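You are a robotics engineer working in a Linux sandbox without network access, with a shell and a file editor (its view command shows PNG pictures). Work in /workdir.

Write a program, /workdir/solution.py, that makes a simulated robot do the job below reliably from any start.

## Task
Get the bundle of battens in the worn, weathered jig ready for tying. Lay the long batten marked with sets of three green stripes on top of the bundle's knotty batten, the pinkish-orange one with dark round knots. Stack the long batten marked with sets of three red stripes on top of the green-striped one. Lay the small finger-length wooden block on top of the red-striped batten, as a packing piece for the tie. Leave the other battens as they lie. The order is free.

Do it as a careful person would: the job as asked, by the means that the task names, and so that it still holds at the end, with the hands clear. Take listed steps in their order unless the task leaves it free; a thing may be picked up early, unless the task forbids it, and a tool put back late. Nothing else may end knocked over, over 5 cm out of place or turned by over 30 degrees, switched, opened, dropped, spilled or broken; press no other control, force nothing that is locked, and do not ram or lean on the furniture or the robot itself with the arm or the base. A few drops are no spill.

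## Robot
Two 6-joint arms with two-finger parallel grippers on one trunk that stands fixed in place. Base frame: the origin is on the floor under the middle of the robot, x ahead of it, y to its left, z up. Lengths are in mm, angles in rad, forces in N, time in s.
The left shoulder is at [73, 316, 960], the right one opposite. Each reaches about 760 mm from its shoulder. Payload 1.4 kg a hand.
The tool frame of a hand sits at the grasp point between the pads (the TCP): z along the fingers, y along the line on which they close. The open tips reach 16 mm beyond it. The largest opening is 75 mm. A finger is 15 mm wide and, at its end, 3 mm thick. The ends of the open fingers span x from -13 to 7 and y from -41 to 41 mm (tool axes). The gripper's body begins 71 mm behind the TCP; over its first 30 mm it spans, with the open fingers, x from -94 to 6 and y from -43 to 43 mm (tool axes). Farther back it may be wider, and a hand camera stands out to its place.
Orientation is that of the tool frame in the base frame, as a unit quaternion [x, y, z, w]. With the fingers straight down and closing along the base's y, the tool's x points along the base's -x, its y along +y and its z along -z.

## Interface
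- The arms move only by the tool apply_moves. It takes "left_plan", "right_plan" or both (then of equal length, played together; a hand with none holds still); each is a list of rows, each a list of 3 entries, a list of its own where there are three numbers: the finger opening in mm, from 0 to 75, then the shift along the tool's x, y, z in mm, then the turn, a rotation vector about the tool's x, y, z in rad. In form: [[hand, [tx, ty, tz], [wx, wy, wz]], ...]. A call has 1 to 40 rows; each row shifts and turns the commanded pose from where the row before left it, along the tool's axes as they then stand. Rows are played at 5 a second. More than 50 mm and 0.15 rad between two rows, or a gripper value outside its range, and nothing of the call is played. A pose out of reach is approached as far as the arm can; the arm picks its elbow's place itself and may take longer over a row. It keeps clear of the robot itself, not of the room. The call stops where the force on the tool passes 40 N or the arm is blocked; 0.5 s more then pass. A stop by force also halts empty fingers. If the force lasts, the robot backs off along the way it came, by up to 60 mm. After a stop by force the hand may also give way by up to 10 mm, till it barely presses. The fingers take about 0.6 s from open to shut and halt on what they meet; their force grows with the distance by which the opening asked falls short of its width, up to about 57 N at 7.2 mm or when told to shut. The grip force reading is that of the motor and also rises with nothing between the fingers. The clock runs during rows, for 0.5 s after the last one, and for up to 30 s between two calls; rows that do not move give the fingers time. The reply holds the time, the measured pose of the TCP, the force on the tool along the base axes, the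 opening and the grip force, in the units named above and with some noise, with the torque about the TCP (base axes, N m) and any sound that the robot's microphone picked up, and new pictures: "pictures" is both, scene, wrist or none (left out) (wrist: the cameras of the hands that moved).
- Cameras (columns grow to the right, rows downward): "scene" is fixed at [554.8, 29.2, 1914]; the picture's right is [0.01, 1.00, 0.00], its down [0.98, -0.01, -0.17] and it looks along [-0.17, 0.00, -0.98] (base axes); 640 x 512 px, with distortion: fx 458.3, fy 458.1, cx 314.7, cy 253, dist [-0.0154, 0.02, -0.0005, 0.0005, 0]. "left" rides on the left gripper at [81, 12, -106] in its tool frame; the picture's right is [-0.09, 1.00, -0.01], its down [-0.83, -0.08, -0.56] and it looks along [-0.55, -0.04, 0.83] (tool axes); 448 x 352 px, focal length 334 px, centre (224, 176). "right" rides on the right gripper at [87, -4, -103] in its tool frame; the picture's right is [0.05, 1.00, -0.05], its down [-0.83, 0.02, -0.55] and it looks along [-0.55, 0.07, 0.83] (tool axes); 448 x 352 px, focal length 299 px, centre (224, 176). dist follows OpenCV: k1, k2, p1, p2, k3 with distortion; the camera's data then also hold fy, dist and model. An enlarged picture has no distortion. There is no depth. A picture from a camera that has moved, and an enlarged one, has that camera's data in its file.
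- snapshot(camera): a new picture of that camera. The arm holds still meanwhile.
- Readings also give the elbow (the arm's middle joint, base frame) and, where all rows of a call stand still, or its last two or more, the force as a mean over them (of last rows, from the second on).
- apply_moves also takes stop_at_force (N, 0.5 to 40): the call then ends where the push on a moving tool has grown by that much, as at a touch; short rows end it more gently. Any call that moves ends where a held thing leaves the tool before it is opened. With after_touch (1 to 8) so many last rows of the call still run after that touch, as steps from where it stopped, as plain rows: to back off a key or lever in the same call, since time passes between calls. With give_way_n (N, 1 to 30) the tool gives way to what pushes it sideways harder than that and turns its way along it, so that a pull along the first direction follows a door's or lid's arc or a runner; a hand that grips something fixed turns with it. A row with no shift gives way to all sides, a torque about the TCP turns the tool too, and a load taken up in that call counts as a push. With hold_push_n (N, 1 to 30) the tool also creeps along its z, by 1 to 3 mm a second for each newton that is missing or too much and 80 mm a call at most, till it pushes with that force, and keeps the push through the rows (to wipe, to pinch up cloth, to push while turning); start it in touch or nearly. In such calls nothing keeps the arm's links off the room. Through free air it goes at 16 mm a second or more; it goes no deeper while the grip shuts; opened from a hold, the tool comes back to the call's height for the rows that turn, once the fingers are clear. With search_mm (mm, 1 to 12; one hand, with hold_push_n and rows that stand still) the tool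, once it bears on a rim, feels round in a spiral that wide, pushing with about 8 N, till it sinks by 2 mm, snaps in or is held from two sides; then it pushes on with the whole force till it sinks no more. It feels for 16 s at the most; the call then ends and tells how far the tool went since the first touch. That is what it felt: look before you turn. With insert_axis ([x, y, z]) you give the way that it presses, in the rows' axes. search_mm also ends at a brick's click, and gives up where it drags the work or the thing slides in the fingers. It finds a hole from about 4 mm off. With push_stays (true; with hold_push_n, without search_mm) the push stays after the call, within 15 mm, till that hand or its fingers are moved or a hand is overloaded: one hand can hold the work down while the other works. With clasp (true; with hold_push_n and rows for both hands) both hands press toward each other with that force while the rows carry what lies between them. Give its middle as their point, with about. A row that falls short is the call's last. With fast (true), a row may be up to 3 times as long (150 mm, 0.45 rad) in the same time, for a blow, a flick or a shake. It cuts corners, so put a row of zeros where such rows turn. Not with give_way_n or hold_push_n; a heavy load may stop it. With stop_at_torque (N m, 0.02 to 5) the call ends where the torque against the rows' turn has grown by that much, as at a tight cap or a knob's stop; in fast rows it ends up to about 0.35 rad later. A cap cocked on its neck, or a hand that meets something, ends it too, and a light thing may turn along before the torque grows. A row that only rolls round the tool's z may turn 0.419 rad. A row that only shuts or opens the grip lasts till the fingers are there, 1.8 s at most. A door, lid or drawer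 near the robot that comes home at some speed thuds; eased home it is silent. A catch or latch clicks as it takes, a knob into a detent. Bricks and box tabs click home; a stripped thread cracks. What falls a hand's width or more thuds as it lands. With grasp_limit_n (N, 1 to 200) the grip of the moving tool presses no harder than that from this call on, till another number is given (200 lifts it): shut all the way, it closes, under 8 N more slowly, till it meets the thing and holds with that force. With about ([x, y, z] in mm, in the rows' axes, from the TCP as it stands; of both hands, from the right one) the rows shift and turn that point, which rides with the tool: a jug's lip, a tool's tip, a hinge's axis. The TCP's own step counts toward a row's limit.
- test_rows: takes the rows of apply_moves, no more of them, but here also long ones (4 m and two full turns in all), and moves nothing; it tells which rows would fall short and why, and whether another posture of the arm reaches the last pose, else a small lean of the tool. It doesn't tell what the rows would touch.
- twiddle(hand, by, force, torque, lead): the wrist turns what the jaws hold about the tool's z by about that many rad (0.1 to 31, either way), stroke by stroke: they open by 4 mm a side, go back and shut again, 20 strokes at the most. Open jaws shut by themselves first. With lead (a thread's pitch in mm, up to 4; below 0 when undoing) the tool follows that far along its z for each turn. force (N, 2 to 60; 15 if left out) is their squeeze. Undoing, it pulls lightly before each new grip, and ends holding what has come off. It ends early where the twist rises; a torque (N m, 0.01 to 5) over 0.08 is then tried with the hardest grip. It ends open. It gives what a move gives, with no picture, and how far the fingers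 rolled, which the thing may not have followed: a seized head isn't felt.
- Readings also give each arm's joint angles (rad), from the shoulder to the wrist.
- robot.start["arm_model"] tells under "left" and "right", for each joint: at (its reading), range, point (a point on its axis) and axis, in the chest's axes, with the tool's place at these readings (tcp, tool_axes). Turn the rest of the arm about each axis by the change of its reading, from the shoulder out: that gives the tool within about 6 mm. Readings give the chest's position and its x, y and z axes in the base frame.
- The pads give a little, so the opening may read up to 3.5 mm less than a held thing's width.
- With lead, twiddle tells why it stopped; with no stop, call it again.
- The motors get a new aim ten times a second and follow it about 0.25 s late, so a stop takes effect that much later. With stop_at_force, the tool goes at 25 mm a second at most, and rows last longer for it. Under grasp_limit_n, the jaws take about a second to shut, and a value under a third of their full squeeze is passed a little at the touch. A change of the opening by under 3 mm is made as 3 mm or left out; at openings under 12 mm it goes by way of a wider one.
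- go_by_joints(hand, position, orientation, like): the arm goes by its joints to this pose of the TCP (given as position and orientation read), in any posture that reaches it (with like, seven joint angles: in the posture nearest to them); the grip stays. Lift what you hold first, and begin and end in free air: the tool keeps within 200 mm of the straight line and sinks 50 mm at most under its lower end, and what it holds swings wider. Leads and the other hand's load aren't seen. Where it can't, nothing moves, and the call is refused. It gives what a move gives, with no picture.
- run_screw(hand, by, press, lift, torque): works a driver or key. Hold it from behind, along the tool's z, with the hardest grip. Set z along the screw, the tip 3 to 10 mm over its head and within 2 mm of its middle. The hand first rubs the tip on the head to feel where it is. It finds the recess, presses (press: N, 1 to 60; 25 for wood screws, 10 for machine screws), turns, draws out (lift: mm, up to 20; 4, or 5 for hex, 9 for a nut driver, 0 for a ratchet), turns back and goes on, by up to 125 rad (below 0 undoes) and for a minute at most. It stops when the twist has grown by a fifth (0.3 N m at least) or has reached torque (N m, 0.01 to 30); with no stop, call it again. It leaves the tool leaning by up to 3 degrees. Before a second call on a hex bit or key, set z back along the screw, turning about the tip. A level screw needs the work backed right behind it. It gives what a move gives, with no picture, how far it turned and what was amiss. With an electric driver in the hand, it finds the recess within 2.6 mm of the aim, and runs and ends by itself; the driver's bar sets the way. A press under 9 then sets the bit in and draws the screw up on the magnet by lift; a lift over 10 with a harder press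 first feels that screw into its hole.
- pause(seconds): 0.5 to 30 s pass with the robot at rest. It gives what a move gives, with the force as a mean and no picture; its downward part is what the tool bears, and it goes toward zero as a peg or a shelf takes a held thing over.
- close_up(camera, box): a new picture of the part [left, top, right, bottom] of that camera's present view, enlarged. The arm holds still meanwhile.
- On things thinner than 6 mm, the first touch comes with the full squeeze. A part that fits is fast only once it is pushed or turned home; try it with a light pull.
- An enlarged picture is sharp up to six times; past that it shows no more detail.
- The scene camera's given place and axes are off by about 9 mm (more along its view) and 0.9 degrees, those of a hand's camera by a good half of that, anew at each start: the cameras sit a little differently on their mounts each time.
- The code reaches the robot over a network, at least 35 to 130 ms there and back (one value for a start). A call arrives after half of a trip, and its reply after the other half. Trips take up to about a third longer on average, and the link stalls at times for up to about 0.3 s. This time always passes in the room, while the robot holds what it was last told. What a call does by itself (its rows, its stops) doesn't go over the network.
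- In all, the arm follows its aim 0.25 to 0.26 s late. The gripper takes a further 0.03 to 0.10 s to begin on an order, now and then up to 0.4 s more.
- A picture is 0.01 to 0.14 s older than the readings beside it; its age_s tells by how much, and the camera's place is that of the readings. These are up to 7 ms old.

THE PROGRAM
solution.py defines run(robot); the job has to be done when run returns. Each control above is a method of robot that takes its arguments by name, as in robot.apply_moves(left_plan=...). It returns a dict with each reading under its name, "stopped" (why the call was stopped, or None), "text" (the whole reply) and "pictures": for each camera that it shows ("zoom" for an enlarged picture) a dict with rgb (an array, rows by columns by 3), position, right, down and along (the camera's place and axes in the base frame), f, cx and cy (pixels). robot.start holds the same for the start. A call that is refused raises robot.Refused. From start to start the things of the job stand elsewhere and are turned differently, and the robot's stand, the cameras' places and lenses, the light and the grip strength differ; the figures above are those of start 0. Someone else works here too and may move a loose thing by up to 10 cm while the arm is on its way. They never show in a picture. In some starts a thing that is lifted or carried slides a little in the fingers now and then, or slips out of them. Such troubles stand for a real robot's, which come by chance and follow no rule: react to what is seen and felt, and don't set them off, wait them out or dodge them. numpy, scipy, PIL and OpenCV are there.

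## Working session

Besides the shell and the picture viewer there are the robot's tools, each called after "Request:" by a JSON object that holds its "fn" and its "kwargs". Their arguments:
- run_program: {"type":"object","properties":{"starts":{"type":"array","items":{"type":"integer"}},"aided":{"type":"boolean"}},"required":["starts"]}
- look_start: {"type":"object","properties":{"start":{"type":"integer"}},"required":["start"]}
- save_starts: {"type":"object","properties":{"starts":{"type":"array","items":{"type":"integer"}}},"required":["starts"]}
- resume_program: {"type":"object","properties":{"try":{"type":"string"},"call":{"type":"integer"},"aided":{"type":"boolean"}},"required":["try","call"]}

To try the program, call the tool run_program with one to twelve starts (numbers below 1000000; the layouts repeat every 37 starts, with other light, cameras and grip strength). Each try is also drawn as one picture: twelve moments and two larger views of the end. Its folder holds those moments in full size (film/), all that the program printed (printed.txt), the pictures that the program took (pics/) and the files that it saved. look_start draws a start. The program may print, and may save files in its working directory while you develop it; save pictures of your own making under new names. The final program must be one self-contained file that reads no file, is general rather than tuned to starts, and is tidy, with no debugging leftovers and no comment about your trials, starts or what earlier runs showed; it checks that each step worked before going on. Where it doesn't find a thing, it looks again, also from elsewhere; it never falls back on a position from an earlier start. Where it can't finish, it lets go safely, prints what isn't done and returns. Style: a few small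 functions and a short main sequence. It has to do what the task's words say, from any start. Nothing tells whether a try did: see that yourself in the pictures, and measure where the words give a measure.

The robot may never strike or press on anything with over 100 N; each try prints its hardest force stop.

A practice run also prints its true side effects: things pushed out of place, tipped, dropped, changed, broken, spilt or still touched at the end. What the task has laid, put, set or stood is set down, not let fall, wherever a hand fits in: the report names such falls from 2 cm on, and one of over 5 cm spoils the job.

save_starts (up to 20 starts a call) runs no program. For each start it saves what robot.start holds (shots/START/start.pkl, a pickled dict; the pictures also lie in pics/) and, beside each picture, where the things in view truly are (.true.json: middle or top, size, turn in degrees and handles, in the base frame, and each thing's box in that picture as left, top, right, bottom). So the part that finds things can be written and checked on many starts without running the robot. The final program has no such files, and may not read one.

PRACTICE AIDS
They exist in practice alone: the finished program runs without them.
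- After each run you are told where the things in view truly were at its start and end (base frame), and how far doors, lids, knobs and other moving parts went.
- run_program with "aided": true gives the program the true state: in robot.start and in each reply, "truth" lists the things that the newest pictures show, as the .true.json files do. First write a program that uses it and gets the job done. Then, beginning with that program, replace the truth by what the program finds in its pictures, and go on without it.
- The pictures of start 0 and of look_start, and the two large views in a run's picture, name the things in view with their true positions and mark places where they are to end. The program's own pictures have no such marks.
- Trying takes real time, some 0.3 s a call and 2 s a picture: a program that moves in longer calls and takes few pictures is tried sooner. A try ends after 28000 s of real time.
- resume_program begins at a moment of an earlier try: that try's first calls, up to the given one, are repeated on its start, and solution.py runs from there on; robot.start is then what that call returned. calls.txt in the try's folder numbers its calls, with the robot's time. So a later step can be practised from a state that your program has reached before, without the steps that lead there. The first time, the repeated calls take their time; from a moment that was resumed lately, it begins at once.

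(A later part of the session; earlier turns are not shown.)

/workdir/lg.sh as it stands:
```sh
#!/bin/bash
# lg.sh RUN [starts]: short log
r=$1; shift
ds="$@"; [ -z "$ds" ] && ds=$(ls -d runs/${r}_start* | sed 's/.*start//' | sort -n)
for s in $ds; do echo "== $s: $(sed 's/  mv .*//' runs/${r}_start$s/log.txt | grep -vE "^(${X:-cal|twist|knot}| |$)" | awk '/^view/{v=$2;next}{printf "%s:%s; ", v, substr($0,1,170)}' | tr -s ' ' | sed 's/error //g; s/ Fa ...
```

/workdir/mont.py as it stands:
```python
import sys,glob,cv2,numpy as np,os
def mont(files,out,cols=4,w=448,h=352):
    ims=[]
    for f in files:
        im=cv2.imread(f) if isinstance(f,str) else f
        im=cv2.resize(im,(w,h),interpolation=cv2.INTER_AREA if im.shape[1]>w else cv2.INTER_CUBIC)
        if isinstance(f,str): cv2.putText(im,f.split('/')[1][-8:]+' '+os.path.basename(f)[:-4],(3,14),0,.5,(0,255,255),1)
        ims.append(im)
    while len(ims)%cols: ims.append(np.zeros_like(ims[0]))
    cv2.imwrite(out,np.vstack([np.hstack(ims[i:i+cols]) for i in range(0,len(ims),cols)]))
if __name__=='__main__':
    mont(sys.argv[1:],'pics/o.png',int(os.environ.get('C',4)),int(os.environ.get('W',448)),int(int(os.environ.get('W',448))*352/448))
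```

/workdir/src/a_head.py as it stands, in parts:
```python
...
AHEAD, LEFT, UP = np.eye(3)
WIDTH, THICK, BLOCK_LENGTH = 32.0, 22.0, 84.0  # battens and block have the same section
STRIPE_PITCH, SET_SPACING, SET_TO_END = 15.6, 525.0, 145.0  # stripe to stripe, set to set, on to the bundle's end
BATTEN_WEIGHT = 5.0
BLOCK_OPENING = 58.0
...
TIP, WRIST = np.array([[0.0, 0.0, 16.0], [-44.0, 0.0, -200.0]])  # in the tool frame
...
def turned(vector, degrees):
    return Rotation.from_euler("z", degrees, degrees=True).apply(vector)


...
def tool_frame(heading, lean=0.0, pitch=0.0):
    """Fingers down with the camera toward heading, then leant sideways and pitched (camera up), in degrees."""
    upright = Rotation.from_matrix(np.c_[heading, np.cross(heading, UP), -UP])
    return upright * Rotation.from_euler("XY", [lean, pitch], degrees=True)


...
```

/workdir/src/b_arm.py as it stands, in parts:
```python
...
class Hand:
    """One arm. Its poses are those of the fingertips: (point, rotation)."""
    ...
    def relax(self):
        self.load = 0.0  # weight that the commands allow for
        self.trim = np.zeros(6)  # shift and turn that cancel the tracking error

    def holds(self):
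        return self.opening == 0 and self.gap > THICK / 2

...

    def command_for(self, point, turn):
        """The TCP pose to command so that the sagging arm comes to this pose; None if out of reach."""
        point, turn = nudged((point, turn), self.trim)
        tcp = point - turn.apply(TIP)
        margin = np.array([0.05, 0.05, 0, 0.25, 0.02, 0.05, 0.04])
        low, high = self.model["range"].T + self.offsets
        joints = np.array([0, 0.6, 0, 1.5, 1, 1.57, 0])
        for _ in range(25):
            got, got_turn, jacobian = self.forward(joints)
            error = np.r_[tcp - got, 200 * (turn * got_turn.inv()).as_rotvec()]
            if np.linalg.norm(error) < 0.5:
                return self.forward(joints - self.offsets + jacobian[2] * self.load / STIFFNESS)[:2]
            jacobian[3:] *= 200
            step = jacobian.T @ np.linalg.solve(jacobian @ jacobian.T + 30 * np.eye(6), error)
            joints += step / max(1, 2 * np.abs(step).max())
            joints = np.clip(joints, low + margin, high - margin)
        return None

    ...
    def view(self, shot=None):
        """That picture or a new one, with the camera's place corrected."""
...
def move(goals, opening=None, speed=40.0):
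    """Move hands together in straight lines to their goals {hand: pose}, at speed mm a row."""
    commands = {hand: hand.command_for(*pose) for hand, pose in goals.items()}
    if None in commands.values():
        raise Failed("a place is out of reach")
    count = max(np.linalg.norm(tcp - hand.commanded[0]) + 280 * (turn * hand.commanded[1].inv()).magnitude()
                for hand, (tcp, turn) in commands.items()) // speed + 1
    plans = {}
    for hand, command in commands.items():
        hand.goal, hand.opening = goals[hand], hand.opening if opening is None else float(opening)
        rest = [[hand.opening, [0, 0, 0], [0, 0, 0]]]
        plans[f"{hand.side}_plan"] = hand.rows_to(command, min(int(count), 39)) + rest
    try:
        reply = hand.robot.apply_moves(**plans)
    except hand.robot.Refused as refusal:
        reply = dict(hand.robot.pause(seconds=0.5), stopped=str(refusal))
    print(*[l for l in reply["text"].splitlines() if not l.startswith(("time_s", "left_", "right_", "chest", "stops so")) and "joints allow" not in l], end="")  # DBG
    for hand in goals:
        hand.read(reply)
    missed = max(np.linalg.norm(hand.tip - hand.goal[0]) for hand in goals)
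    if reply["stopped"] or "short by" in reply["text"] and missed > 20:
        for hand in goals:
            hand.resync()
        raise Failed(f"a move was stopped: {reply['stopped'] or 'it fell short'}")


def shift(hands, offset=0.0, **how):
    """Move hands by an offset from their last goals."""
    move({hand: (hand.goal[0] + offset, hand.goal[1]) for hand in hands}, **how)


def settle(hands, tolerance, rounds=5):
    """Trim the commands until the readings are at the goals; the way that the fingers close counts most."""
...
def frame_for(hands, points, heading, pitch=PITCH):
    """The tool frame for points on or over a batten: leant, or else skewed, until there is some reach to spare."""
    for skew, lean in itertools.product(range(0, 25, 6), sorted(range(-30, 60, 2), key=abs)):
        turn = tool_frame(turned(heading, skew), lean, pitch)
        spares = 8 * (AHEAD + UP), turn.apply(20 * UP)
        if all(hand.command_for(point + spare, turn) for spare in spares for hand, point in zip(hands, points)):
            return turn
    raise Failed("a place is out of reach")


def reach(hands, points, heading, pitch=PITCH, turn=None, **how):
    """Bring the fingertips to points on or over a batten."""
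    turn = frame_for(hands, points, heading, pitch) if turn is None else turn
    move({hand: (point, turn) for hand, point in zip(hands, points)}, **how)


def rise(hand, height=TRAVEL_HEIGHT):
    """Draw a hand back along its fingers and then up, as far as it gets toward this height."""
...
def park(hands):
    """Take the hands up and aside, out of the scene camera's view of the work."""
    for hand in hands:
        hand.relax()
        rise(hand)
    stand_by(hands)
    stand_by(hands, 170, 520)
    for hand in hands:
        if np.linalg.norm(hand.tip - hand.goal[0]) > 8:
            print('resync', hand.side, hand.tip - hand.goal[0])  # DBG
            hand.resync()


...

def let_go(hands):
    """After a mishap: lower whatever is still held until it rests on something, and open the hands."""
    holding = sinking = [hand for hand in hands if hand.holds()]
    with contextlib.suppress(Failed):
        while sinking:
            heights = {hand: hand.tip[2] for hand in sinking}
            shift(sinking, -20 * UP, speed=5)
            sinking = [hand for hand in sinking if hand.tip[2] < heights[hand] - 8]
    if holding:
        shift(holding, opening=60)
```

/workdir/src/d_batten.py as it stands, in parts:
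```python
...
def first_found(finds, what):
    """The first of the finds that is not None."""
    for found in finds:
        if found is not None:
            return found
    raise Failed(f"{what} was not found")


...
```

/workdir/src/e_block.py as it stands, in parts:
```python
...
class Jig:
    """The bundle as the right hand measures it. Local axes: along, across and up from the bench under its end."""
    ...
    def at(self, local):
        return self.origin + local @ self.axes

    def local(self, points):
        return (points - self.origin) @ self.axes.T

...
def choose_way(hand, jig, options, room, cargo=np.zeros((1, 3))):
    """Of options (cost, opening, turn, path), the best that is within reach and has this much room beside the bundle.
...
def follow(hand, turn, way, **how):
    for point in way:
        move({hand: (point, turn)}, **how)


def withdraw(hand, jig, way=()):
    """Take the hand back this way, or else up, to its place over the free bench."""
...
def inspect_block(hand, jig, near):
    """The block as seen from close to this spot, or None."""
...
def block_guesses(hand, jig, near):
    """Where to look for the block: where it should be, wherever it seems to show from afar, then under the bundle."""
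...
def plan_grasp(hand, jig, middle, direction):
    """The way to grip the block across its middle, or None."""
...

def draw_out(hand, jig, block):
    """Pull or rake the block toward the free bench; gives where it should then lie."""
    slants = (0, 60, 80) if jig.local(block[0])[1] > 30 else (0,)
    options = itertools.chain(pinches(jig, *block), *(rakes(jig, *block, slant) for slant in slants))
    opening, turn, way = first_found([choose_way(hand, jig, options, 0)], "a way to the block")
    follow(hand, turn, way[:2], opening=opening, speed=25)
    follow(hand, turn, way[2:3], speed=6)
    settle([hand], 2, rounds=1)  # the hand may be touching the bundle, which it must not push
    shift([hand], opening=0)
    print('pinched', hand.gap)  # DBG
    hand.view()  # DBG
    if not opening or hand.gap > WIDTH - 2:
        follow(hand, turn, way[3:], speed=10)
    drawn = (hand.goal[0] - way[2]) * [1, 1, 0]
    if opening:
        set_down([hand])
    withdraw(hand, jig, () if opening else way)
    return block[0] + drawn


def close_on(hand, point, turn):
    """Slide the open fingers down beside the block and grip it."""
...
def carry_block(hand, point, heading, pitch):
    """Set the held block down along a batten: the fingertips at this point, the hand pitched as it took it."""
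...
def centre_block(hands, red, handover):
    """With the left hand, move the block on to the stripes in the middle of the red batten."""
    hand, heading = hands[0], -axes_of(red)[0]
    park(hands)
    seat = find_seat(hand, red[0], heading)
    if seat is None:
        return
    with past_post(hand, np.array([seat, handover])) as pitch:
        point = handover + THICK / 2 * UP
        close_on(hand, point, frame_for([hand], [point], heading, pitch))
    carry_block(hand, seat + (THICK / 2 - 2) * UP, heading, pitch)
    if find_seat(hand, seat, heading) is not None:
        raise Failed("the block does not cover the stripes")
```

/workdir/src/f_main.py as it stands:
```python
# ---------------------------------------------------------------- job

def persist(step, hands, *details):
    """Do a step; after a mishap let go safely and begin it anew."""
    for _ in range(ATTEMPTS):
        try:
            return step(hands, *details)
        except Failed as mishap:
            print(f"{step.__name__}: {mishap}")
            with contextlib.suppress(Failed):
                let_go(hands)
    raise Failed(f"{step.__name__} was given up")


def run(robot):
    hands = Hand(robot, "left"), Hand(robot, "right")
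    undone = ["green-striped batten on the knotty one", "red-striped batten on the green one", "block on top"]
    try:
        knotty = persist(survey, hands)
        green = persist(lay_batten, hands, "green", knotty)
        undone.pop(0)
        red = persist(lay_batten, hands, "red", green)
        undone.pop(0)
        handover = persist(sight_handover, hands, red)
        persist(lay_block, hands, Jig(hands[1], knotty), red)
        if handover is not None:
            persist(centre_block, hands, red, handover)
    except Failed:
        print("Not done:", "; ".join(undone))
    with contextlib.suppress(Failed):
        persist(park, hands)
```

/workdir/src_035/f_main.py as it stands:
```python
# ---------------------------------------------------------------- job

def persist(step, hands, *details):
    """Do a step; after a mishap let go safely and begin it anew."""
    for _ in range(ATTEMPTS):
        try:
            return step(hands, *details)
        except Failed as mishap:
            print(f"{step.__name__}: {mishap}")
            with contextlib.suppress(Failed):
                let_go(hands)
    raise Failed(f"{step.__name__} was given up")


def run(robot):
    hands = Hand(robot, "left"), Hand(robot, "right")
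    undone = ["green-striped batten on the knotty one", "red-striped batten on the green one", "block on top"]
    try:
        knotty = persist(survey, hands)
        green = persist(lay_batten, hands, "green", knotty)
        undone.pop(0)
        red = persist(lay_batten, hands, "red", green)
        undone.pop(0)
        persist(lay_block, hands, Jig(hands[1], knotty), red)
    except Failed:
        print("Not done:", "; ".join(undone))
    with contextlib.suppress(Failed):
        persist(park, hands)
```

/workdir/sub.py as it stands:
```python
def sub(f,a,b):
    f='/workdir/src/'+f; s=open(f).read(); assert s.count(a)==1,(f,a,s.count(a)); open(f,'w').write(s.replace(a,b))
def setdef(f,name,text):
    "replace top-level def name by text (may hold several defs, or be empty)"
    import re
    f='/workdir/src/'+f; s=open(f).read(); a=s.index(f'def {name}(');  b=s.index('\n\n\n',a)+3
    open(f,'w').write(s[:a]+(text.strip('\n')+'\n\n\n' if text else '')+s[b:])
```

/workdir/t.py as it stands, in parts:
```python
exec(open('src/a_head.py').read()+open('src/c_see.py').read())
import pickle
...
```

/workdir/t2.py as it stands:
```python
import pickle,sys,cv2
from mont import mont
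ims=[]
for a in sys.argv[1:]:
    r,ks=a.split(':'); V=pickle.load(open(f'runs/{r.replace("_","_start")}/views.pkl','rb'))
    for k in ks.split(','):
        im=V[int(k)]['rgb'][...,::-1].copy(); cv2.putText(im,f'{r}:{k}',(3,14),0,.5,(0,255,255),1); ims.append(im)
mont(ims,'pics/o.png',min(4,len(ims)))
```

```bash
cd /workdir && X='cal|knot|gaps|twist|way75 \[ ?-?0\.|error' N=2300 ./lg.sh 038
```

```text
== 42: 51:seat left [-2.4 5.7 13.8]; 52:seat right [-0.9 2.4 -0.6]; 54:block [-27.6 77. ] 112.0 79; 54:way0 [ 9. -49.] 9.6 14 25 [-30. 131. 12.] hlp [-90. -48. -15.] low 38.0; 54:pinched 0.0; 56:seat right [0.5 0.1 0.1]; 57:block [-35.5 53.5] 124.0 80; 58:block [-36. 53.] 124.0 80; 58:way0 [ 9. -49.] 10.2 10 25 [-42. 110. 12.] hlp [-105. -60. 0.] low 32.0; 58:pinched 0.0; 60:seat right [0. 0. 0.1]; 61:block [-47.7 32.3] 141.0 78; 62:block [-49.2 32. ] 142.0 79; 62:way0 [100. 0.] 9.1 9 125 [-73. 16. 12.] hlp [165. -60. 15.] low 26.0; 62:pinched 0.0; 64:seat right [-0. -0.2 0.3]; 65:block [-42.2 41.1] 153.0 80; 66:block [-43.5 41. ] 153.0 80; 66:way75 [153. -11.] 6.8 2 50 [-36. 32. 8.] hlp [177. 0. 42.] low 31.0; 66:pinched 31.4; 68:seat right [-1. 0.2 -0.3]; 69:block [91. 15.6] 173.0 80; 69:way58.0 [0. 0.] 0.0 17 0 [91. 16. 7.] hlp [ -7. 0. -15.] low 49.0; 70:relook [ 1.3 0.5 -0. ] 80.87065124511719; 71:gap 31.1; 75:seat left [-0.2 -6.3 -3. ]; 76:gap 30.7; 76:centre_block: a place is out of reach; 
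== 55: 50:seat left [15. 2.6 -1.3]; 51:seat right [-0.9 2.3 -1. ]; 53:block [-64.4 -38.9] 137.0 75; 53:way0 [100. -0.] 2.9 17 150 [-104. -39. 12.] hlp [15. 24. -0.] low 52.0; 53:pinched 0.0; 55:seat right [-0.5 -0.1 0.2]; 56:block [-38.7 -8.2] 159.0 73; 57:block [-38.5 -7. ] 162.0 74; 57:way75 [148. 37.] 3.3 7 50 [-32. -8. 8.] hlp [156. 0. 42.] low 31.0; 57:pinched 31.2; 59:seat right [ 0. 0.1 -0.2]; 60:block [97.8 35.1] 153.0 78; 60:way58.0 [0. 0.] 0.5 33 0 [98. 35. 7.] hlp [-27. 0. -28.] low 44.0; 61:relook [-0.5 -5.6 -0. ] 75.62858581542969; 62:gap 31.2; 66:seat left [ 2.3 -7.4 -0.8]; 66:centre_block: a place is out of reach; 67:seat left [ 2.4 -7.6 -1.1]; 67:centre_block: a place is out of reach; 68:seat left [ 1.9 -7.6 -1.2]; 68:centre_block: a place is out of reach; 69:seat left [ 2.4 -7.8 -1.1]; 69:centre_block: a place is out of reach; 70:seat left [ 2.4 -7.7 -1.2]; 70:centre_block: a place is out of reach; 71:seat left [ 1.9 -7.4 -1.1]; 71:centre_block: a place is out of reach; 71:Not done: block on top; 71:resync right [-0.2 7.1 -4.6]; 
== 72: 50:seat left [-2.4 -1.2 3.3]; 51:seat right [-1.3 1.7 -0. ]; 53:block [-70.2 -16.7] 135.0 66; 53:way0 [100. -0.] 3.3 20 125 [-103. -22. 12.] hlp [-180. -36. -0.] low 47.0; 53:pinched 0.0; 55:seat right [-0.4 0.6 -0.1]; 56:block [-53.7 5.6] 157.0 78; 57:block [-53.8 6.2] 157.0 78; 57:way0 [100. -0.] 6.3 18 75 [-110. 3. 12.] hlp [ 0. 60. 0.] low 32.0; 57:right hand out of reach, approached as far as the arm can: row 23 (row 23: joint 3 at its end (1 is at the shoulder); short by 9.0 mm and 0.052 rad); 57:lay_block: a move was stopped: it fell short; 57:right hand out of reach, approached as far as the arm can: row 1 (row 1: the arm would meet the robot's body; short by 32.0 mm and 0.0 rad); 57:lay_block: a move was stopped: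 it fell short; 57:right hand out of reach, approached as far as the arm can: row 1 (row 1: the arm would meet the robot's body; short by 30.0 mm and 0.0 rad); 57:lay_block: a move was stopped: it fell short; 57:right hand out of reach, approached as far as the arm can: row 1 (row 1: the arm would meet the robot's body; short by 29.0 mm and 0.0 rad); 57:lay_block: a move was stopped: it fell short; 57:right hand out of reach, approached as far as the arm can: row 1 (row 1: the arm would meet the robot's body; short by 30.0 mm and 0.0 rad); 57:lay_block: a move was stopped: it fell short; 57:right hand out of reach, approached as far as the arm can: row 1 (row 1: the arm would meet the robot's body; short by 31.0 mm and 0.0 rad); 57:lay_block: a move was stopped: it fell short; 57:Not done: block on top; 57:right hand out of reach, approached as far as the arm can: row 1 (row 1: the arm would meet the robot's body; short by 30.0 mm and 0.0 rad); 57:park: a move was stopped: it fell short; 57:right hand out of reach, approached as far as the arm can: row 1 (row 1: the arm would meet the robot's body; short by 29.0 mm and 0.0 rad); 57:park: a move was stopped: it fell short; 57:right hand out of reach, approached as far as the arm can: row 1 (row 1: the arm would meet the robot's body; short by 30.0 mm and 0.0 rad); 57:park: a move was stopped: it fell short; 57:right hand out of reach, approached as far as the arm can: row 1 (row 1: the arm would meet the robot's body; short by 30.0 mm and 0.0 rad); 57:park: a move was stopped: it fell sh
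== 88: 50:seat right [-1.5 2. -0.8]; 52:block [-43.5 51.2] 138.0 79; 53:block [-39.5 51.4] 140.0 77; 53:way0 [ 9. -49.] 8.9 8 25 [-47. 93. 12.] hlp [-105. -60. 15.] low 26.0; 53:pinched 0.0; 55:seat right [-0.5 -0.3 0.1]; 56:block [-51. 19.] 153.0 76; 56:way0 [100. 0.] 7.2 15 100 [-89. 8. 12.] hlp [15. 60. 15.] low 26.0; 56:right hand out of reach, approached as far as the arm can: row 25 (row 25: the arm would meet the robot's body; short by 8.0 mm and 0.035 rad); 56:lay_block: a move was stopped: it fell short; 56:right hand out of reach, approached as far as the arm can: row 1 (row 1: the arm would meet the robot's body; short by 15.0 mm and 0.0 rad); 56:lay_block: a move was stopped: it fell short; 56:right hand out of reach, approached as far as the arm can: row 1 (row 1: the arm would meet the robot's body; short by 32.0 mm and 0.017 rad); 56:lay_block: a move was stopped: it fell short; 56:right hand out of reach, approached as far as the arm can: row 1 (row 1: the arm would meet the robot's body; short by 30.0 mm and 0.017 rad); 56:lay_block: a move was stopped: it fell short; 56:right hand out of reach, approached as far as the arm can: row 1 (row 1: the arm would meet the robot's body; short by 30.0 mm and 0.017 rad); 56:lay_block: a move was stopped: it fell short; 56:right hand out of reach, approached as far as the arm can: row 1 (row 1: the arm would meet the robot's body; short by 30.0 mm and 0.017 rad); 56:lay_block: a move was stopped: it fell short; 56:Not done: block on top; 56:right hand out of reach, approached as far as the arm can: row 1 (row 1: the arm would meet the robot's body; short by 31.0 mm and 0.017 rad); 56:park: a move was stopped: it fell short; 56:right hand out of reach, approached as far as the arm can: row 1 (row 1: the arm would meet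 the robot's body; short by 30.0 mm and 0.017 rad); 56:park: a move was stopped: it fell short; 56:right hand out of reach, approached as far as the arm can: row 1 (row 1: the arm would meet the robot's body; short by 31.0 mm and 0.017 rad); 56:park: a move was stopped: it fell short; 56:right hand out of reach, approached as far as the arm can: row 1 (row 1: the arm would meet the robot's body; short by 31.0 mm and 0.017 rad); 56:park: a move was stopped: it fell short; 56:right hand out of 
== 105: 50:seat left [-8.1 -3. 6.9]; 51:seat right [-1.2 1.8 -0. ]; 59:block [-67. 58.] 180.0 30; 60:block [-56.4 77.2] 35.0 72; 60:way0 [ 9. -49.] 11.4 20 25 [-36. 125. 12.] hlp [-90. -60. -15.] low 30.0; 60:pinched 0.0; 62:seat right [-0.5 -0. 0. ]; 63:block [-69.7 57.1] 30.0 57; 64:block [-67.1 58.8] 31.0 51; 64:lay_block: a way to the block was not found; 65:seat right [-1.7 1.9 -0.6]; 73:block [-58.5 53. ] 180.0 37; 74:block [-64.6 59.9] 31.0 45; 75:block [-63.6 60.9] 31.0 43; 76:block [-63.7 60.6] 31.0 42; 77:block [-62.8 60.9] 31.0 42; 78:block [-63.1 60.7] 30.0 43; 78:lay_block: the block was not found; 79:seat right [-1.7 2. -0.3]; 87:block [-60.5 51.5] 180.0 41; 88:block [-64.4 60.1] 31.0 45; 89:block [-62.7 60.7] 31.0 42; 90:block [-62.9 60.6] 31.0 42; 91:block [-63.2 60.5] 31.0 43; 92:block [-63.7 59.9] 30.0 46; 92:lay_block: a way to the block was not found; 93:seat right [-1.7 1.8 -0.1]; 101:block [-63.5 59.4] 30.0 46; 102:block [-63.1 60.6] 31.0 43; 103:block [-62.4 61.2] 31.0 40; 104:block [-61.7 61.5] 30.0 39; 105:block [-62.7 60.4] 30.0 44; 106:block [-62.8 60.9] 31.0 41; 106:lay_block: the block was not found; 107:seat right [-1.6 1.6 0.2]; 115:block [-63.8 59.6] 30.0 44; 116:block [-62.8 60.7] 30.0 44; 117:block [-61.8 61.1] 30.0 41; 118:block [-63.1 60.5] 31.0 42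; 119:block [-62.4 60.5] 31.0 41; 120:block [-62.8 60.6] 31.0 43; 120:lay_block: the block was not found; 121:seat right [-1.7 1.7 -0.3]; 129:block [-61.4 58.9] 30.0 40; 130:block [-62.6 61.1] 31.0 40; 131:block [-61.3 61.4] 31.0 38; 132:block [-62.6 61. ] 30.0 40; 133:block [-61.2 61.6] 31.0 40; 134:block [-61.1 62. ] 31.0 38; 134:lay_block: the block was not found; 134:Not done: block on top; 
== 116: 56:seat left [-7.4 8.4 12.7]; 57:seat right [-2. 2.2 -0.3]; 59:block [-28.3 78.7] 113.0 73; 59:lay_block: a way to the block was not found; 60:seat right [-2. 2.7 -0.9]; 62:block [-28.1 78.3] 113.0 72; 62:lay_block: a way to the block was not found; 63:seat right [-2. 2.3 -0.2]; 65:block [-28.2 78.8] 113.0 72; 65:lay_block: a way to the block was not found; 66:seat right [-1. 2.2 -0.2]; 68:block [-27.4 78.7] 113.0 72; 68:lay_block: a way to the block was not found; 69:seat right [-1.5 2.5 -0.7]; 71:block [-28.2 78.4] 113.0 73; 71:way0 [ 9. -49.] 9.6 13 25 [-30. 129. 12.] hlp [-90. -48. -15.] low 38.0; 71:pinched 0.0; 73:seat right [ 0.5 -0.1 0.4]; 74:block [-34.4 50.5] 125.0 82; 74:way0 [ 9. -49.] 9.6 16 0 [-25. 84. 12.] hlp [-75. -60. -30.] low 27.0; 74:pinched 0.0; 76:seat right [-0.5 0.5 -0.5]; 77:block [-50.3 33.5] 119.0 78; 78:block [-51.4 35.2] 118.0 81; 78:way0 [100. 0.] 9.1 6 150 [-74. 20. 12.] hlp [15. 60. 15.] low 26.0; 78:pinched 0.0; 80:seat right [ 0.5 -0.2 0.2]; 81:block [-35.2 50. ] 139.0 80; 82:block [-35.1 50. ] 139.0 81; 82:way75 [145. -20.] 7.8 3 50 [-30. 38. 8.] hlp [169. -0. 42.] low 31.0; 82:pinched 31.2; 84:seat right [-0.5 -0.2 0. ]; 85:block [83.5 23.2] 173.0 81; 85:way58.0 [0. 0.] 0.5 30 0 [83. 23. 7.] hlp [ -7. -0. -28.] low 44.0; 86:relook [ 1.1 2. -0. ] 81.18795776367188; 87:gap 31.2; 91:seat left [ 0. -4.9 -0.7]; 92:gap 31.2; 92:centre_block: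 a place is out of reach; 92:heard: thud; 93:seat left [ 0. -4.6 -0.5]; 94:centre_block: the fingers do not hold it; 95:seat left [ 0. -4.8 -0.5]; 96:centre_block: the fingers do not hold it; 97:seat left [-0. -4.6 -0.2]; 98:centre_block: the fingers do not hold it; 98:resync left [-2.9 -8.4 -5.3]; 99:seat left [ 0.5 -4.7 -0.8]; 100:centre_block: the fingers do not hold it; 101:seat left [ 0. -4.9 -0.7]; 102:centre_block: the fingers do not hold it; 102:Not done: block on top; 
== 153: 48:seat right [-1.5 1.8 -0.5]; 50:block [-26.1 75. ] 113.0 74; 51:block [-24.1 71. ] 113.0 84; 51:way0 [ 9. -49.] 9.4 18 0 [-26. 128. 12.] hlp [-60. -48. -45.] low 18.0; 51:pinched 0.0; 53:seat right [ 0.5 0.5 -0.6]; 54:block [-31.4 50.6] 123.0 77; 55:block [-31.8 51.2] 122.0 80; 55:way0 [ 9. -49.] 9.6 16 0 [-25. 91. 12.] hlp [-75. -60. -30.] low 27.0; 55:pinched 0.0; 57:seat right [-0.5 -0.1 0.5]; 58:block [-50.4 34.1] 122.0 78; 59:block [-50.7 34.2] 124.0 80; 59:way0 [100. -0.] 9.0 6 100 [-73. 20. 12.] hlp [-15. 60. -30.] low 27.0; 59:pinched 0.0; 61:seat right [ 1. 0. -0.2]; 62:block [-32.2 48.6] 142.0 81; 63:block [-32.2 48.3] 143.0 81; 63:way75 [142. -18.] 5.9 4 50 [-26. 38. 8.] hlp [167. 0. 42.] low 31.0; 63:pinched 31.3; 65:seat right [-1. 0.2 -0.1]; 66:block [95.5 25.1] 169.0 81; 66:way58.0 [0. 0.] 0.0 16 0 [96. 25. 7.] hlp [-11. 0. -15.] low 49.0; 67:relook [ 1. 1.2 -0. ] 80.60371398925781; 68:gap 30.9; 
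```

```bash
cd /workdir && grep -H '^twist \[' runs/038_start*/log.txt; grep -B4 -A6 'centre_block: a place' runs/038_start116/log.txt | cut -c1-230; for s in 72 88; do grep -m1 -B2 -A3 'out of reach, appr' runs/038_start$s/log.txt | cut -c1-520; done; tail -3 runs/038_start88/calls.txt | cut -c1-300
```

```text
runs/038_start105/log.txt:twist [ 2.1 -0.4  2.4 -0.3 -0.4 -1.4] 1.7 0.7
runs/038_start116/log.txt:twist [ 1.7  1.3 -2.2  0.   0.  -4.9] 3.9 1.2
runs/038_start153/log.txt:twist [ 2.6  1.4 -2.7 -0.5 -0.2 -5.6] 2.1 0.8
runs/038_start42/log.txt:twist [ 0.9  1.5 -2.6  0.2 -0.2 -4.6] 2.8 1.0
runs/038_start55/log.txt:twist [-0.6  0.7 -3.4  3.7 -0.  -3.2] 2.1 0.9
runs/038_start72/log.txt:twist [ 0.7  0.5  0.7  0.2 -0.4  1.9] 2.2 0.8
runs/038_start88/log.txt:twist [-0.4 -0.2 -0.8  2.1  1.3  3.7] 1.6 0.7
  mv shift<settle<carry_block | l [476. 405. 935.] e[ 0.  -1.3  4.8] r[-0.3 -0.2  0.3] t[ 1.  1. -3.] ln10 g31.2
  mv shift<settle<carry_block | l [476. 405. 935.] e[-0.1 -1.   4.5] r[-0.3 -0.2  0.4] t[ 1.  2. -7.] ln10 g31.2
  mv shift<settle<carry_block | l [476. 405. 935.] e[ 0.  -1.4  4.2] r[-0.1 -0.2  0.4] t[  1.   3. -10.] ln10 g31.2
  mv shift<settle<carry_block | l [476. 405. 935.] e[ 0.  -1.4  4.2] r[-0.1 -0.2  0.4] t[  1.   4. -13.] ln10 g31.2
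centre_block: a place is out of reach
  mv shift<let_go<persist | l [476. 405. 915.] e[ 0.  -1.4 24.2] r[-0.1 -0.2  0.4] t[  1.   4. -13.] ln10 g31.2
  mv shift<let_go<persist | l [476. 405. 935.] e[ 0.  -1.4  4.2] r[-0.1 -0.2  0.4] t[  1.   4. -13.] ln10 g31.2
  mv rise<park<centre_block | l [475. 409. 941.] e[-1.4 -3.8  1.2] r[-0.4  0.2  0.2] t[0. 0. 0.] ln10 g31.2
  mv rise<park<centre_block | l [475. 409. 951.] e[-0.8 -1.6  3.9] r[-0.2 -0.3  0.4] t[0. 0. 0.] ln10 g31.2
  mv stand_by<park<centre_block | l [330. 350. 995.] e[ 1.6 -0.5  0.1] r[-0.5 -0.2  0.4] t[0. 0. 0.] ln0 g31.2 | r [ 330. -350.  995.] e[-5.7 -3.5 -0.8] r[ 0.1 -0.1 -0.6] t[0. 0. 0.] ln0 g74.9
  mv stand_by<park<centre_block | l [170. 520. 995.] e[-1.4 -3.3  0.5] r[0.  0.2 0.5] t[0. 0. 0.] ln0 g31.2 | r [ 170. -520.  995.] e[-5.3 -0.6 -1.6] r[-0.4 -0.2 -1. ] t[0. 0. 0.] ln0 g74.9
  mv withdraw<inspect_block<<genexpr> | r [ 427. -400.  952.] e[ 3.9  1.  -6.2] r[-0.   0.3  1.2] t[0. 0. 0.] ln0 g74.8
way0 [100.  -0.] 6.3 18 75 [-110.    3.   12.] hlp [ 0. 60.  0.] low 32.0
right hand out of reach, approached as far as the arm can: row 23 (row 23: joint 3 at its end (1 is at the shoulder); short by 9.0 mm and 0.052 rad)  mv follow<draw_out<lay_block | r [ 158. -248.  807.] e[102.1 -93.9  36.6] r[ 21.3   9.4 -24.4] t[0. 0. 0.] ln-60 g0.0
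lay_block: a move was stopped: it fell short
right hand out of reach, approached as far as the arm can: row 1 (row 1: the arm would meet the robot's body; short by 32.0 mm and 0.0 rad)  mv rise<park<lay_block | r [ 198. -323.  905.] e[ 62.3 -19.  -62.1] r[0. 0. 0.] t[0. 0. 0.] ln-42 g0.0
lay_block: a move was stopped: it fell short
  mv withdraw<inspect_block<<genexpr> | r [ 441. -323.  948.] e[-1.4  6.9 -0.3] r[0.5 0.2 0.9] t[-1.  3.  5.] ln0 g75.0
way0 [100.   0.] 7.2 15 100 [-89.   8.  12.] hlp [15. 60. 15.] low 26.0
right hand out of reach, approached as far as the arm can: row 25 (row 25: the arm would meet the robot's body; short by 8.0 mm and 0.035 rad)  mv follow<draw_out<lay_block | r [ 182. -221.  802.] e[ 74.1 -66.   27.8] r[ 18.1  10.1 -22.4] t[0. 0. 0.] ln-60 g0.0
lay_block: a move was stopped: it fell short
right hand out of reach, approached as far as the arm can: row 1 (row 1: the arm would meet the robot's body; short by 15.0 mm and 0.0 rad)  mv rise<park<lay_block | r [ 191. -270.  890.] e[ 51.6 -17.5 -53.1] r[-0.7  0.1 -0.2] t[0. 0. 0.] ln-47 g0.0
lay_block: a move was stopped: it fell short
212 341.1 s apply_moves
213 341.9 s apply_moves
214 342.7 s apply_moves
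```

```bash
cd /workdir && python t2.py 038_116:56,88,92,91 038_42:51,72,76,77; grep -A12 '^view 92' runs/038_start116/log.txt | cut -c1-150;  grep -A14 '^view 76' runs/038_start42/log.txt | cut -c1-150
```

```text
view 92 left
  mv shift<grip<close_on | l [ 467. -127.  942.] e[ 1.5 -3.   4.5] r[-0.8 -0.5  0. ] t[-6. -2. -8.] ln16 g31.2
gap 31.2
  mv past_post<__exit__<centre_block | l [ 467. -127.  976.] e[4.5 0.9 4.2] r[-0.5  0.2  0.6] t[0. 0. 0.] ln20 g31.2
  mv past_post<__exit__<centre_block | l [528. -88. 976.] e[ 3.1 -0.3  6.1] r[-0.1 -0.2  0.7] t[0. 0. 0.] ln26 g31.2
  mv past_post<__exit__<centre_block | l [534. 284. 964.] e[ 0.4 -0.1  4.3] r[ 0.3 -0.4  0.9] t[0. 0. 0.] ln10 g31.2
  mv past_post<__exit__<centre_block | l [476. 405. 964.] e[ 0.7 -0.3 -4.6] r[0.  0.5 0.4] t[0. 0. 0.] ln10 g31.2
  mv reach<carry_block<centre_block | l [476. 405. 948.] e[0.1 0.1 0.6] r[0.1 0.3 0.2] t[0. 0. 0.] ln12 g31.2
  mv reach<carry_block<centre_block | l [476. 405. 935.] e[-0.9 -1.4  5. ] r[-0.2 -0.6  0.5] t[0. 0. 0.] ln10 g31.2
  mv shift<settle<carry_block | l [476. 405. 935.] e[ 0.  -1.3  4.8] r[-0.3 -0.2  0.3] t[ 1.  1. -3.] ln10 g31.2
  mv shift<settle<carry_block | l [476. 405. 935.] e[-0.1 -1.   4.5] r[-0.3 -0.2  0.4] t[ 1.  2. -7.] ln10 g31.2
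  mv shift<settle<carry_block | l [476. 405. 935.] e[ 0.  -1.4  4.2] r[-0.1 -0.2  0.4] t[  1.   3. -10.] ln10 g31.2
  mv shift<settle<carry_block | l [476. 405. 935.] e[ 0.  -1.4  4.2] r[-0.1 -0.2  0.4] t[  1.   4. -13.] ln10 g31.2
view 76 left
  mv shift<grip<close_on | l [ 467. -132.  940.] e[ 0.7 -2.5  7.9] r[-0.7 -0.8 -0. ] t[ 3. -0.  5.] ln16 g30.7
gap 30.7
  mv past_post<__exit__<centre_block | l [ 467. -132.  974.] e[-3.3  0.4 -4.3] r[ 0.3  1.5 -0.4] t[0. 0. 0.] ln20 g30.7
  mv past_post<__exit__<centre_block | l [528. -93. 974.] e[-6.2 -1.3 -9.6] r[ 0.8  1.6 -0.2] t[0. 0. 0.] ln26 g30.7
  mv past_post<__exit__<centre_block | l [537. 281. 958.] e[-0.  -2.3  1.4] r[ 0.8  0.4 -0.6] t[0. 0. 0.] ln10 g30.7
  mv past_post<__exit__<centre_block | l [481. 403. 958.] e[ 4.  -0.7 -6.1] r[ 0.3  1.4 -0.5] t[0. 0. 0.] ln10 g30.7
  mv reach<carry_block<centre_block | l [481. 403. 942.] e[ 4.  -0.7  9.9] r[0.4 3.4 5.2] t[0. 0. 0.] ln12 g30.7
centre_block: a place is out of reach
  mv shift<let_go<persist | l [481. 403. 938.] e[ 2.  -1.2 -1. ] r[ 0.3  1.3 -0.7] t[0. 0. 0.] ln10 g30.7
  mv shift<let_go<persist | l [481. 403. 918.] e[ 1.8 -2.2 17.8] r[ 0.6 -0.5 -0.6] t[0. 0. 0.] ln10 g30.7
  mv shift<let_go<persist | l [481. 403. 918.] e[ 2.3 -2.   6.1] r[ 0.3  0.3 -0.5] t[0. 0. 0.] ln10 g59.9
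  mv rise<park<centre_block | l [472. 427. 957.] e[ 3.3 -3.6  3.6] r[ 0.1  0.  -0.7] t[0. 0. 0.] ln10 g59.9
  mv stand_by<park<centre_block | l [330. 350. 995.] e[6.5 0.6 0.8] r[ 0.1  0.3 -0.8] t[0. 0. 0.] ln0 g59.9 | r [ 330. -350.  995.] e[-6.1  1.1 -1.1] 
  mv stand_by<park<centre_block | l [170. 520. 995.] e[3.9 0.9 2.3] r[ 0.4  1.  -0.4] t[0. 0. 0.] ln0 g59.9 | r [ 170. -520.  995.] e[-2.6  0.7 -1.4] 
```

View /workdir/pics/o.png

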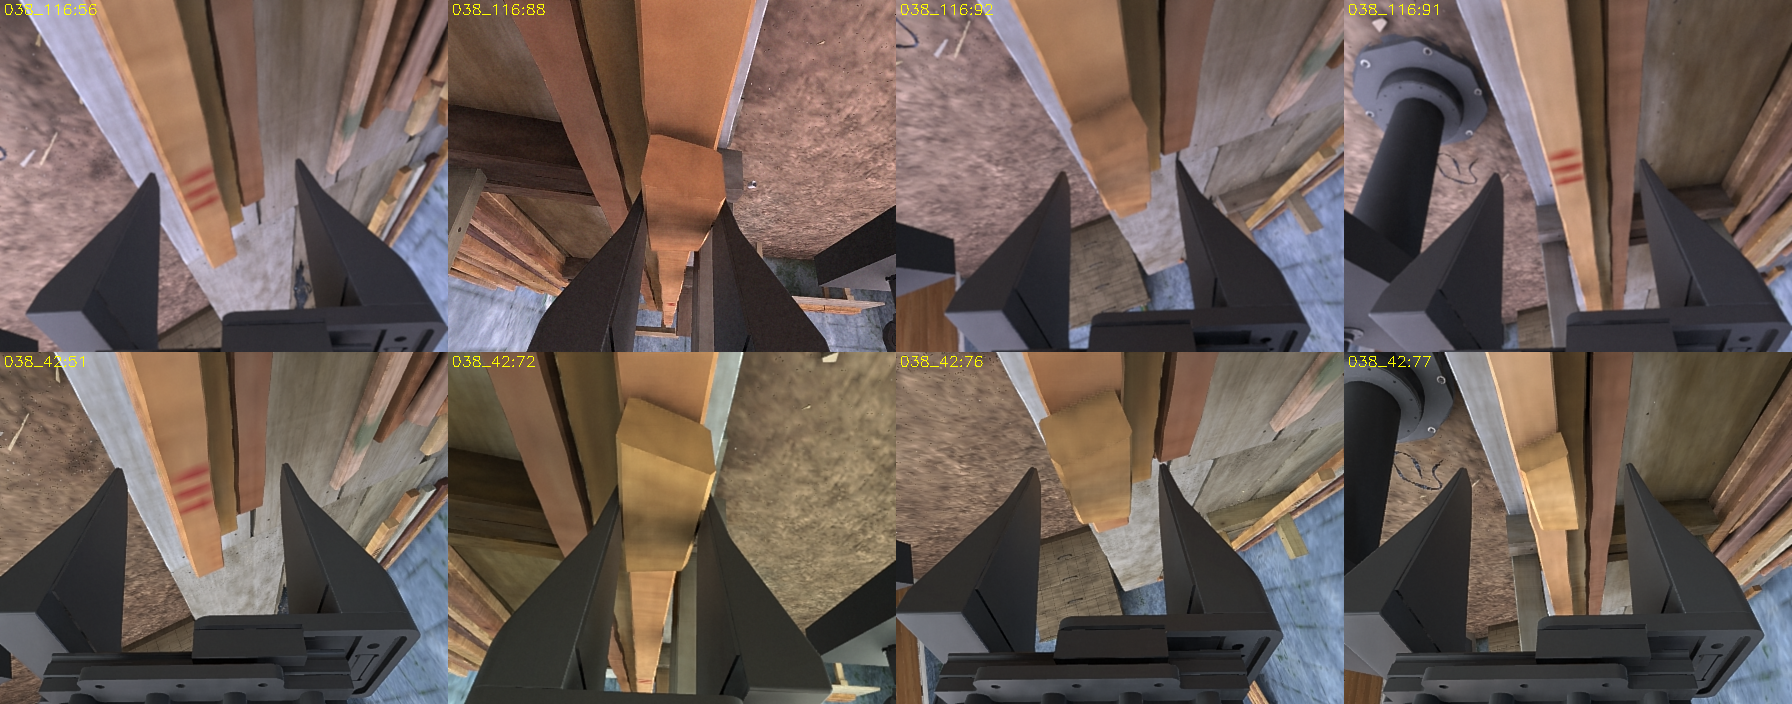

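```bash
cd /workdir && cp -r src src_038 && cat > ed.py <<'EOF'
from sub import *
sub('b_arm.py','''    def command_for(self, point, turn):
        """The TCP pose to command so that the sagging arm comes to this pose; None if out of reach."""
''','''    def command_for(self, point, turn, slack=0.5):
        """The TCP pose to command so that the sagging arm comes to this pose; None if it is out of reach by slack."""
''')
sub('b_arm.py','''        margin = np.array(''','''        wrist = tcp + turn.apply(WRIST)
        if wrist[0] < TRUNK[0] and abs(wrist[1]) < TRUNK[1]:
            return None
        margin = np.array(''')
sub('b_arm.py','''        for _ in range(25):
''','''        for allowed in [0.5] * 24 + [slack]:
''')
sub('b_arm.py','if np.linalg.norm(error) < 0.5:','if np.linalg.norm(error) < allowed:')
sub('b_arm.py','if wrist[0] < TRUNK[0] and','if wrist[0] < TRUNK[0] - slack and')
sub('b_arm.py','hand.command_for(*pose) for hand','hand.command_for(*pose, slack=20) for hand')
sub('a_head.py','AXES = ','TRUNK = 200.0, 480.0  # ahead and aside; a wrist within this would meet the robot\'s body\nAXES = ')
sub('b_arm.py','spares = 8 * (AHEAD + UP), turn.apply(20 * UP)','spares = 8 * (AHEAD + UP), turn.apply(20 * UP), -8 * AHEAD')
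sub('b_arm.py','range(-30, 60, 2)','range(-34, 60, 2)')
sub('b_arm.py','''    for hand in hands:
        hand.relax()
        rise(hand)
''','''    let_go(hands)
    for hand in hands:
        hand.relax()
        rise(hand)
''')
setdef('b_arm.py','let_go','''
def let_go(hands):
    """After a mishap: lower whatever is still held until it rests on something, and open the hands."""
    holding = sinking = [hand for hand in hands if hand.holds()]
    with contextlib.suppress(Failed):
        while sinking:
            heights = {hand: hand.tip[2] for hand in sinking}
            shift(sinking, -25 * UP, speed=5)
            sinking = [hand for hand in sinking if hand.tip[2] < heights[hand] - 8]
    if holding:
        move({hand: (hand.tip, hand.turn) for hand in holding}, opening=60)
''')
sub('f_main.py','''            with contextlib.suppress(Failed):
                let_go(hands)
''','')
sub('f_main.py','after a mishap let go safely and begin it anew.','after a mishap begin it anew. Every step first lets go safely and parks the hands.')
sub('f_main.py','''"red-striped batten on the green one", "block on top"]''','''"red-striped batten on the green one",
              "block on the red-striped batten", "block moved along to that batten's middle"]''')
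sub('f_main.py','''        if handover is not None:
            persist(centre_block, hands, red, handover)
''','''        undone.pop(0)
        persist(centre_block, hands, red, first_found([handover], "a place to hand the block over"))
''')
sub('e_block.py','''        close_on(hand, point, frame_for([hand], [point], heading, pitch))
    carry_block(hand, seat + (THICK / 2 - 2) * UP, heading, pitch)''','''        close_on(hand, point, frame_for([hand], [point], heading, pitch))
        height = (hand.tip - handover) @ UP
    carry_block(hand, seat + height * UP, heading, pitch)''')
setdef('e_block.py','pinches','')
setdef('e_block.py','rakes','''
def drags(jig, middle, direction, length):
    """Options that bring the shut fingertips over the block's top and from there to the free bench."""
    for heading, lean, pitch in itertools.product(range(-210, 31, 15), range(-72, 73, 12), range(-45, 46, 15)):
        turn = tool_frame(turned(jig.along, heading), lean, pitch)
        for offset in (20 - length / 2, 0, length / 2 - 20):
            u, v, _ = jig.local(middle + offset * direction)
            path = jig.at([[u, v, THICK + 10], [max(u, 30), v, THICK + 10], [130, 30, THICK + 10]])
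            yield (lean / 45) ** 2 + (pitch / 60) ** 2 + abs(offset) / 20, 0, turn, path
''')
setdef('e_block.py','draw_out','''
def draw_out(hand, jig, block):
    """Drag the block to the free bench under the fingertips; gives where it should then lie."""
    opening, turn, way = first_found([choose_way(hand, jig, drags(jig, *block), 3)], "a way to the block")
    follow(hand, turn, way[:2], opening=opening, speed=25)
    settle([hand], 2)
    follow(hand, turn, way[2:3], speed=6)
    settle([hand], 2, rounds=2)
    hand.view()  # DBG
    hand.load = -DRAG_FORCE
    follow(hand, turn, np.array(way[2:]) - 10 * UP, speed=8)
    hand.view()  # DBG
    hand.relax()
    withdraw(hand, jig)
    return block[0] + way[-1] - way[2]
''')
sub('a_head.py','BATTEN_WEIGHT = 5.0','BATTEN_WEIGHT, DRAG_FORCE = 5.0, 3.0')
open('src/z_dev.py','a').write('''
BLOCK_ONLY = True
if BLOCK_ONLY:
    def _run(robot):
        hands = Hand(robot, "left"), Hand(robot, "right"); hand = hands[1]
        jig = Jig(hand, persist(survey, hands)); park(hands); near = None
        for _ in range(3):
            block = first_found((inspect_block(hand, jig, guess) for guess in block_guesses(hand, jig, near)), "the block")
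            if plan_grasp(hand, jig, *block[:2]): break
            near = draw_out(hand, jig, block)
''')
EOF
python ed.py && ./build.sh && OMP_NUM_THREADS=1 python tb7.py 42 5 14 31 35 18 6 22 34 29
```

```text
949 solution.py
42 (0, 0) way0 [147. -30.] 4.9 14 25 [-17. 60. 32.] hlp [-75. -72. -45.] low 19.0 6s
42 (-6, -8) way0 [153. -22.] 6.1 10 25 [-23. 52. 32.] hlp [-75. -72. -45.] low 19.0 5s
42 (-3, 8) way0 [150. -38.] 5.5 12 25 [-20. 68. 32.] hlp [-75. -72. -45.] low 19.0 8s
5 (0, 0) way0 [164. -66.] 4.6 7 50 [-34. 96. 32.] hlp [-90. -36. -0.] low 67.0 5s
5 (-6, -8) way0 [153. -22.] 6.1 10 25 [-23. 52. 32.] hlp [-75. -72. -45.] low 19.0 5s
5 (-3, 8) way0 [167. -74.] 1.9 15 50 [-37. 104. 32.] hlp [-90. -36. -0.] low 67.0 2s
14 (0, 0) way0 [153. -18.] 5.4 11 25 [-23. 38. 32.] hlp [-75. -72. -30.] low 26.0 1s
14 (-6, -8) way0 [ 159. -190.] 6.4 8 25 [-29. 30. 32.] hlp [-90. -72. -0.] low 32.0 1s
14 (-3, 8) way0 [156. -26.] 6.0 10 25 [-26. 46. 32.] hlp [-75. -72. -30.] low 26.0 1s
31 (0, 0) FAIL 5s
31 (-6, -8) FAIL 3s
31 (-3, 8) FAIL 6s
35 (0, 0) way0 [190. 49.] 2.9 14 25 [-60. -19. 32.] hlp [165. -36. 45.] low 28.0 1s
35 (-6, -8) way0 [196. 57.] 1.6 20 75 [-66. -27. 32.] hlp [-180. -36. -0.] low 67.0 1s
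35 (-3, 8) way0 [193. 41.] 5.3 7 50 [-63. -11. 32.] hlp [165. -36. 45.] low 28.0 2s
18 (0, 0) way0 [211. 65.] 0.3 18 50 [-81. -35. 32.] hlp [165. -24. 15.] low 69.0 1s
18 (-6, -8) way0 [217. 73.] 0.3 22 75 [-87. -43. 32.] hlp [-180. -24. -0.] low 72.0 1s
18 (-3, 8) way0 [214. 57.] 0.6 19 100 [-84. -27. 32.] hlp [-180. -36. 0.] low 67.0 1s
6 (0, 0) way0 [131. -1.] 2.3 14 0 [-1. 31. 32.] hlp [-180. 0. 45.] low 47.0 1s
6 (-6, -8) way0 [ 158. -162.] 3.0 15 0 [-7. 23. 32.] hlp [-90. -60. -0.] low 52.0 1s
6 (-3, 8) way0 [ 155. -178.] 2.8 18 0 [-4. 39. 32.] hlp [-90. -60. -0.] low 52.0 1s
22 (0, 0) way0 [175. 64.] 0.3 17 25 [-45. -34. 32.] hlp [165. -24. 15.] low 69.0 1s
22 (-6, -8) way0 [181. 72.] 0.3 21 50 [-51. -42. 32.] hlp [-180. -24. -0.] low 72.0 1s
22 (-3, 8) way0 [178. 56.] 0.6 18 75 [-48. -26. 32.] hlp [-180. -36. -0.] low 67.0 1s
34 (0, 0) way0 [91. 43.] 0.0 18 0 [ 39. -13. 32.] hlp [-150. -0. -0.] low 77.0 1s
34 (-6, -8) way0 [97. 51.] 0.0 16 0 [ 33. -21. 32.] hlp [-150. -0. -0.] low 77.0 1s
34 (-3, 8) way0 [94. 15.] 0.1 23 0 [36. -5. 32.] hlp [-135. 0. 15.] low 74.0 1s
29 (0, 0) way0 [113. -75.] 0.1 17 0 [ 17. 105. 32.] hlp [150. 0. 15.] low 74.0 1s
29 (-6, -8) way0 [119. -67.] 0.1 17 0 [11. 97. 32.] hlp [-165. 0. 15.] low 74.0 1s
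29 (-3, 8) way0 [116. -83.] 0.0 19 0 [ 14. 113. 32.] hlp [-75. 0. -0.] low 77.0 1s
```

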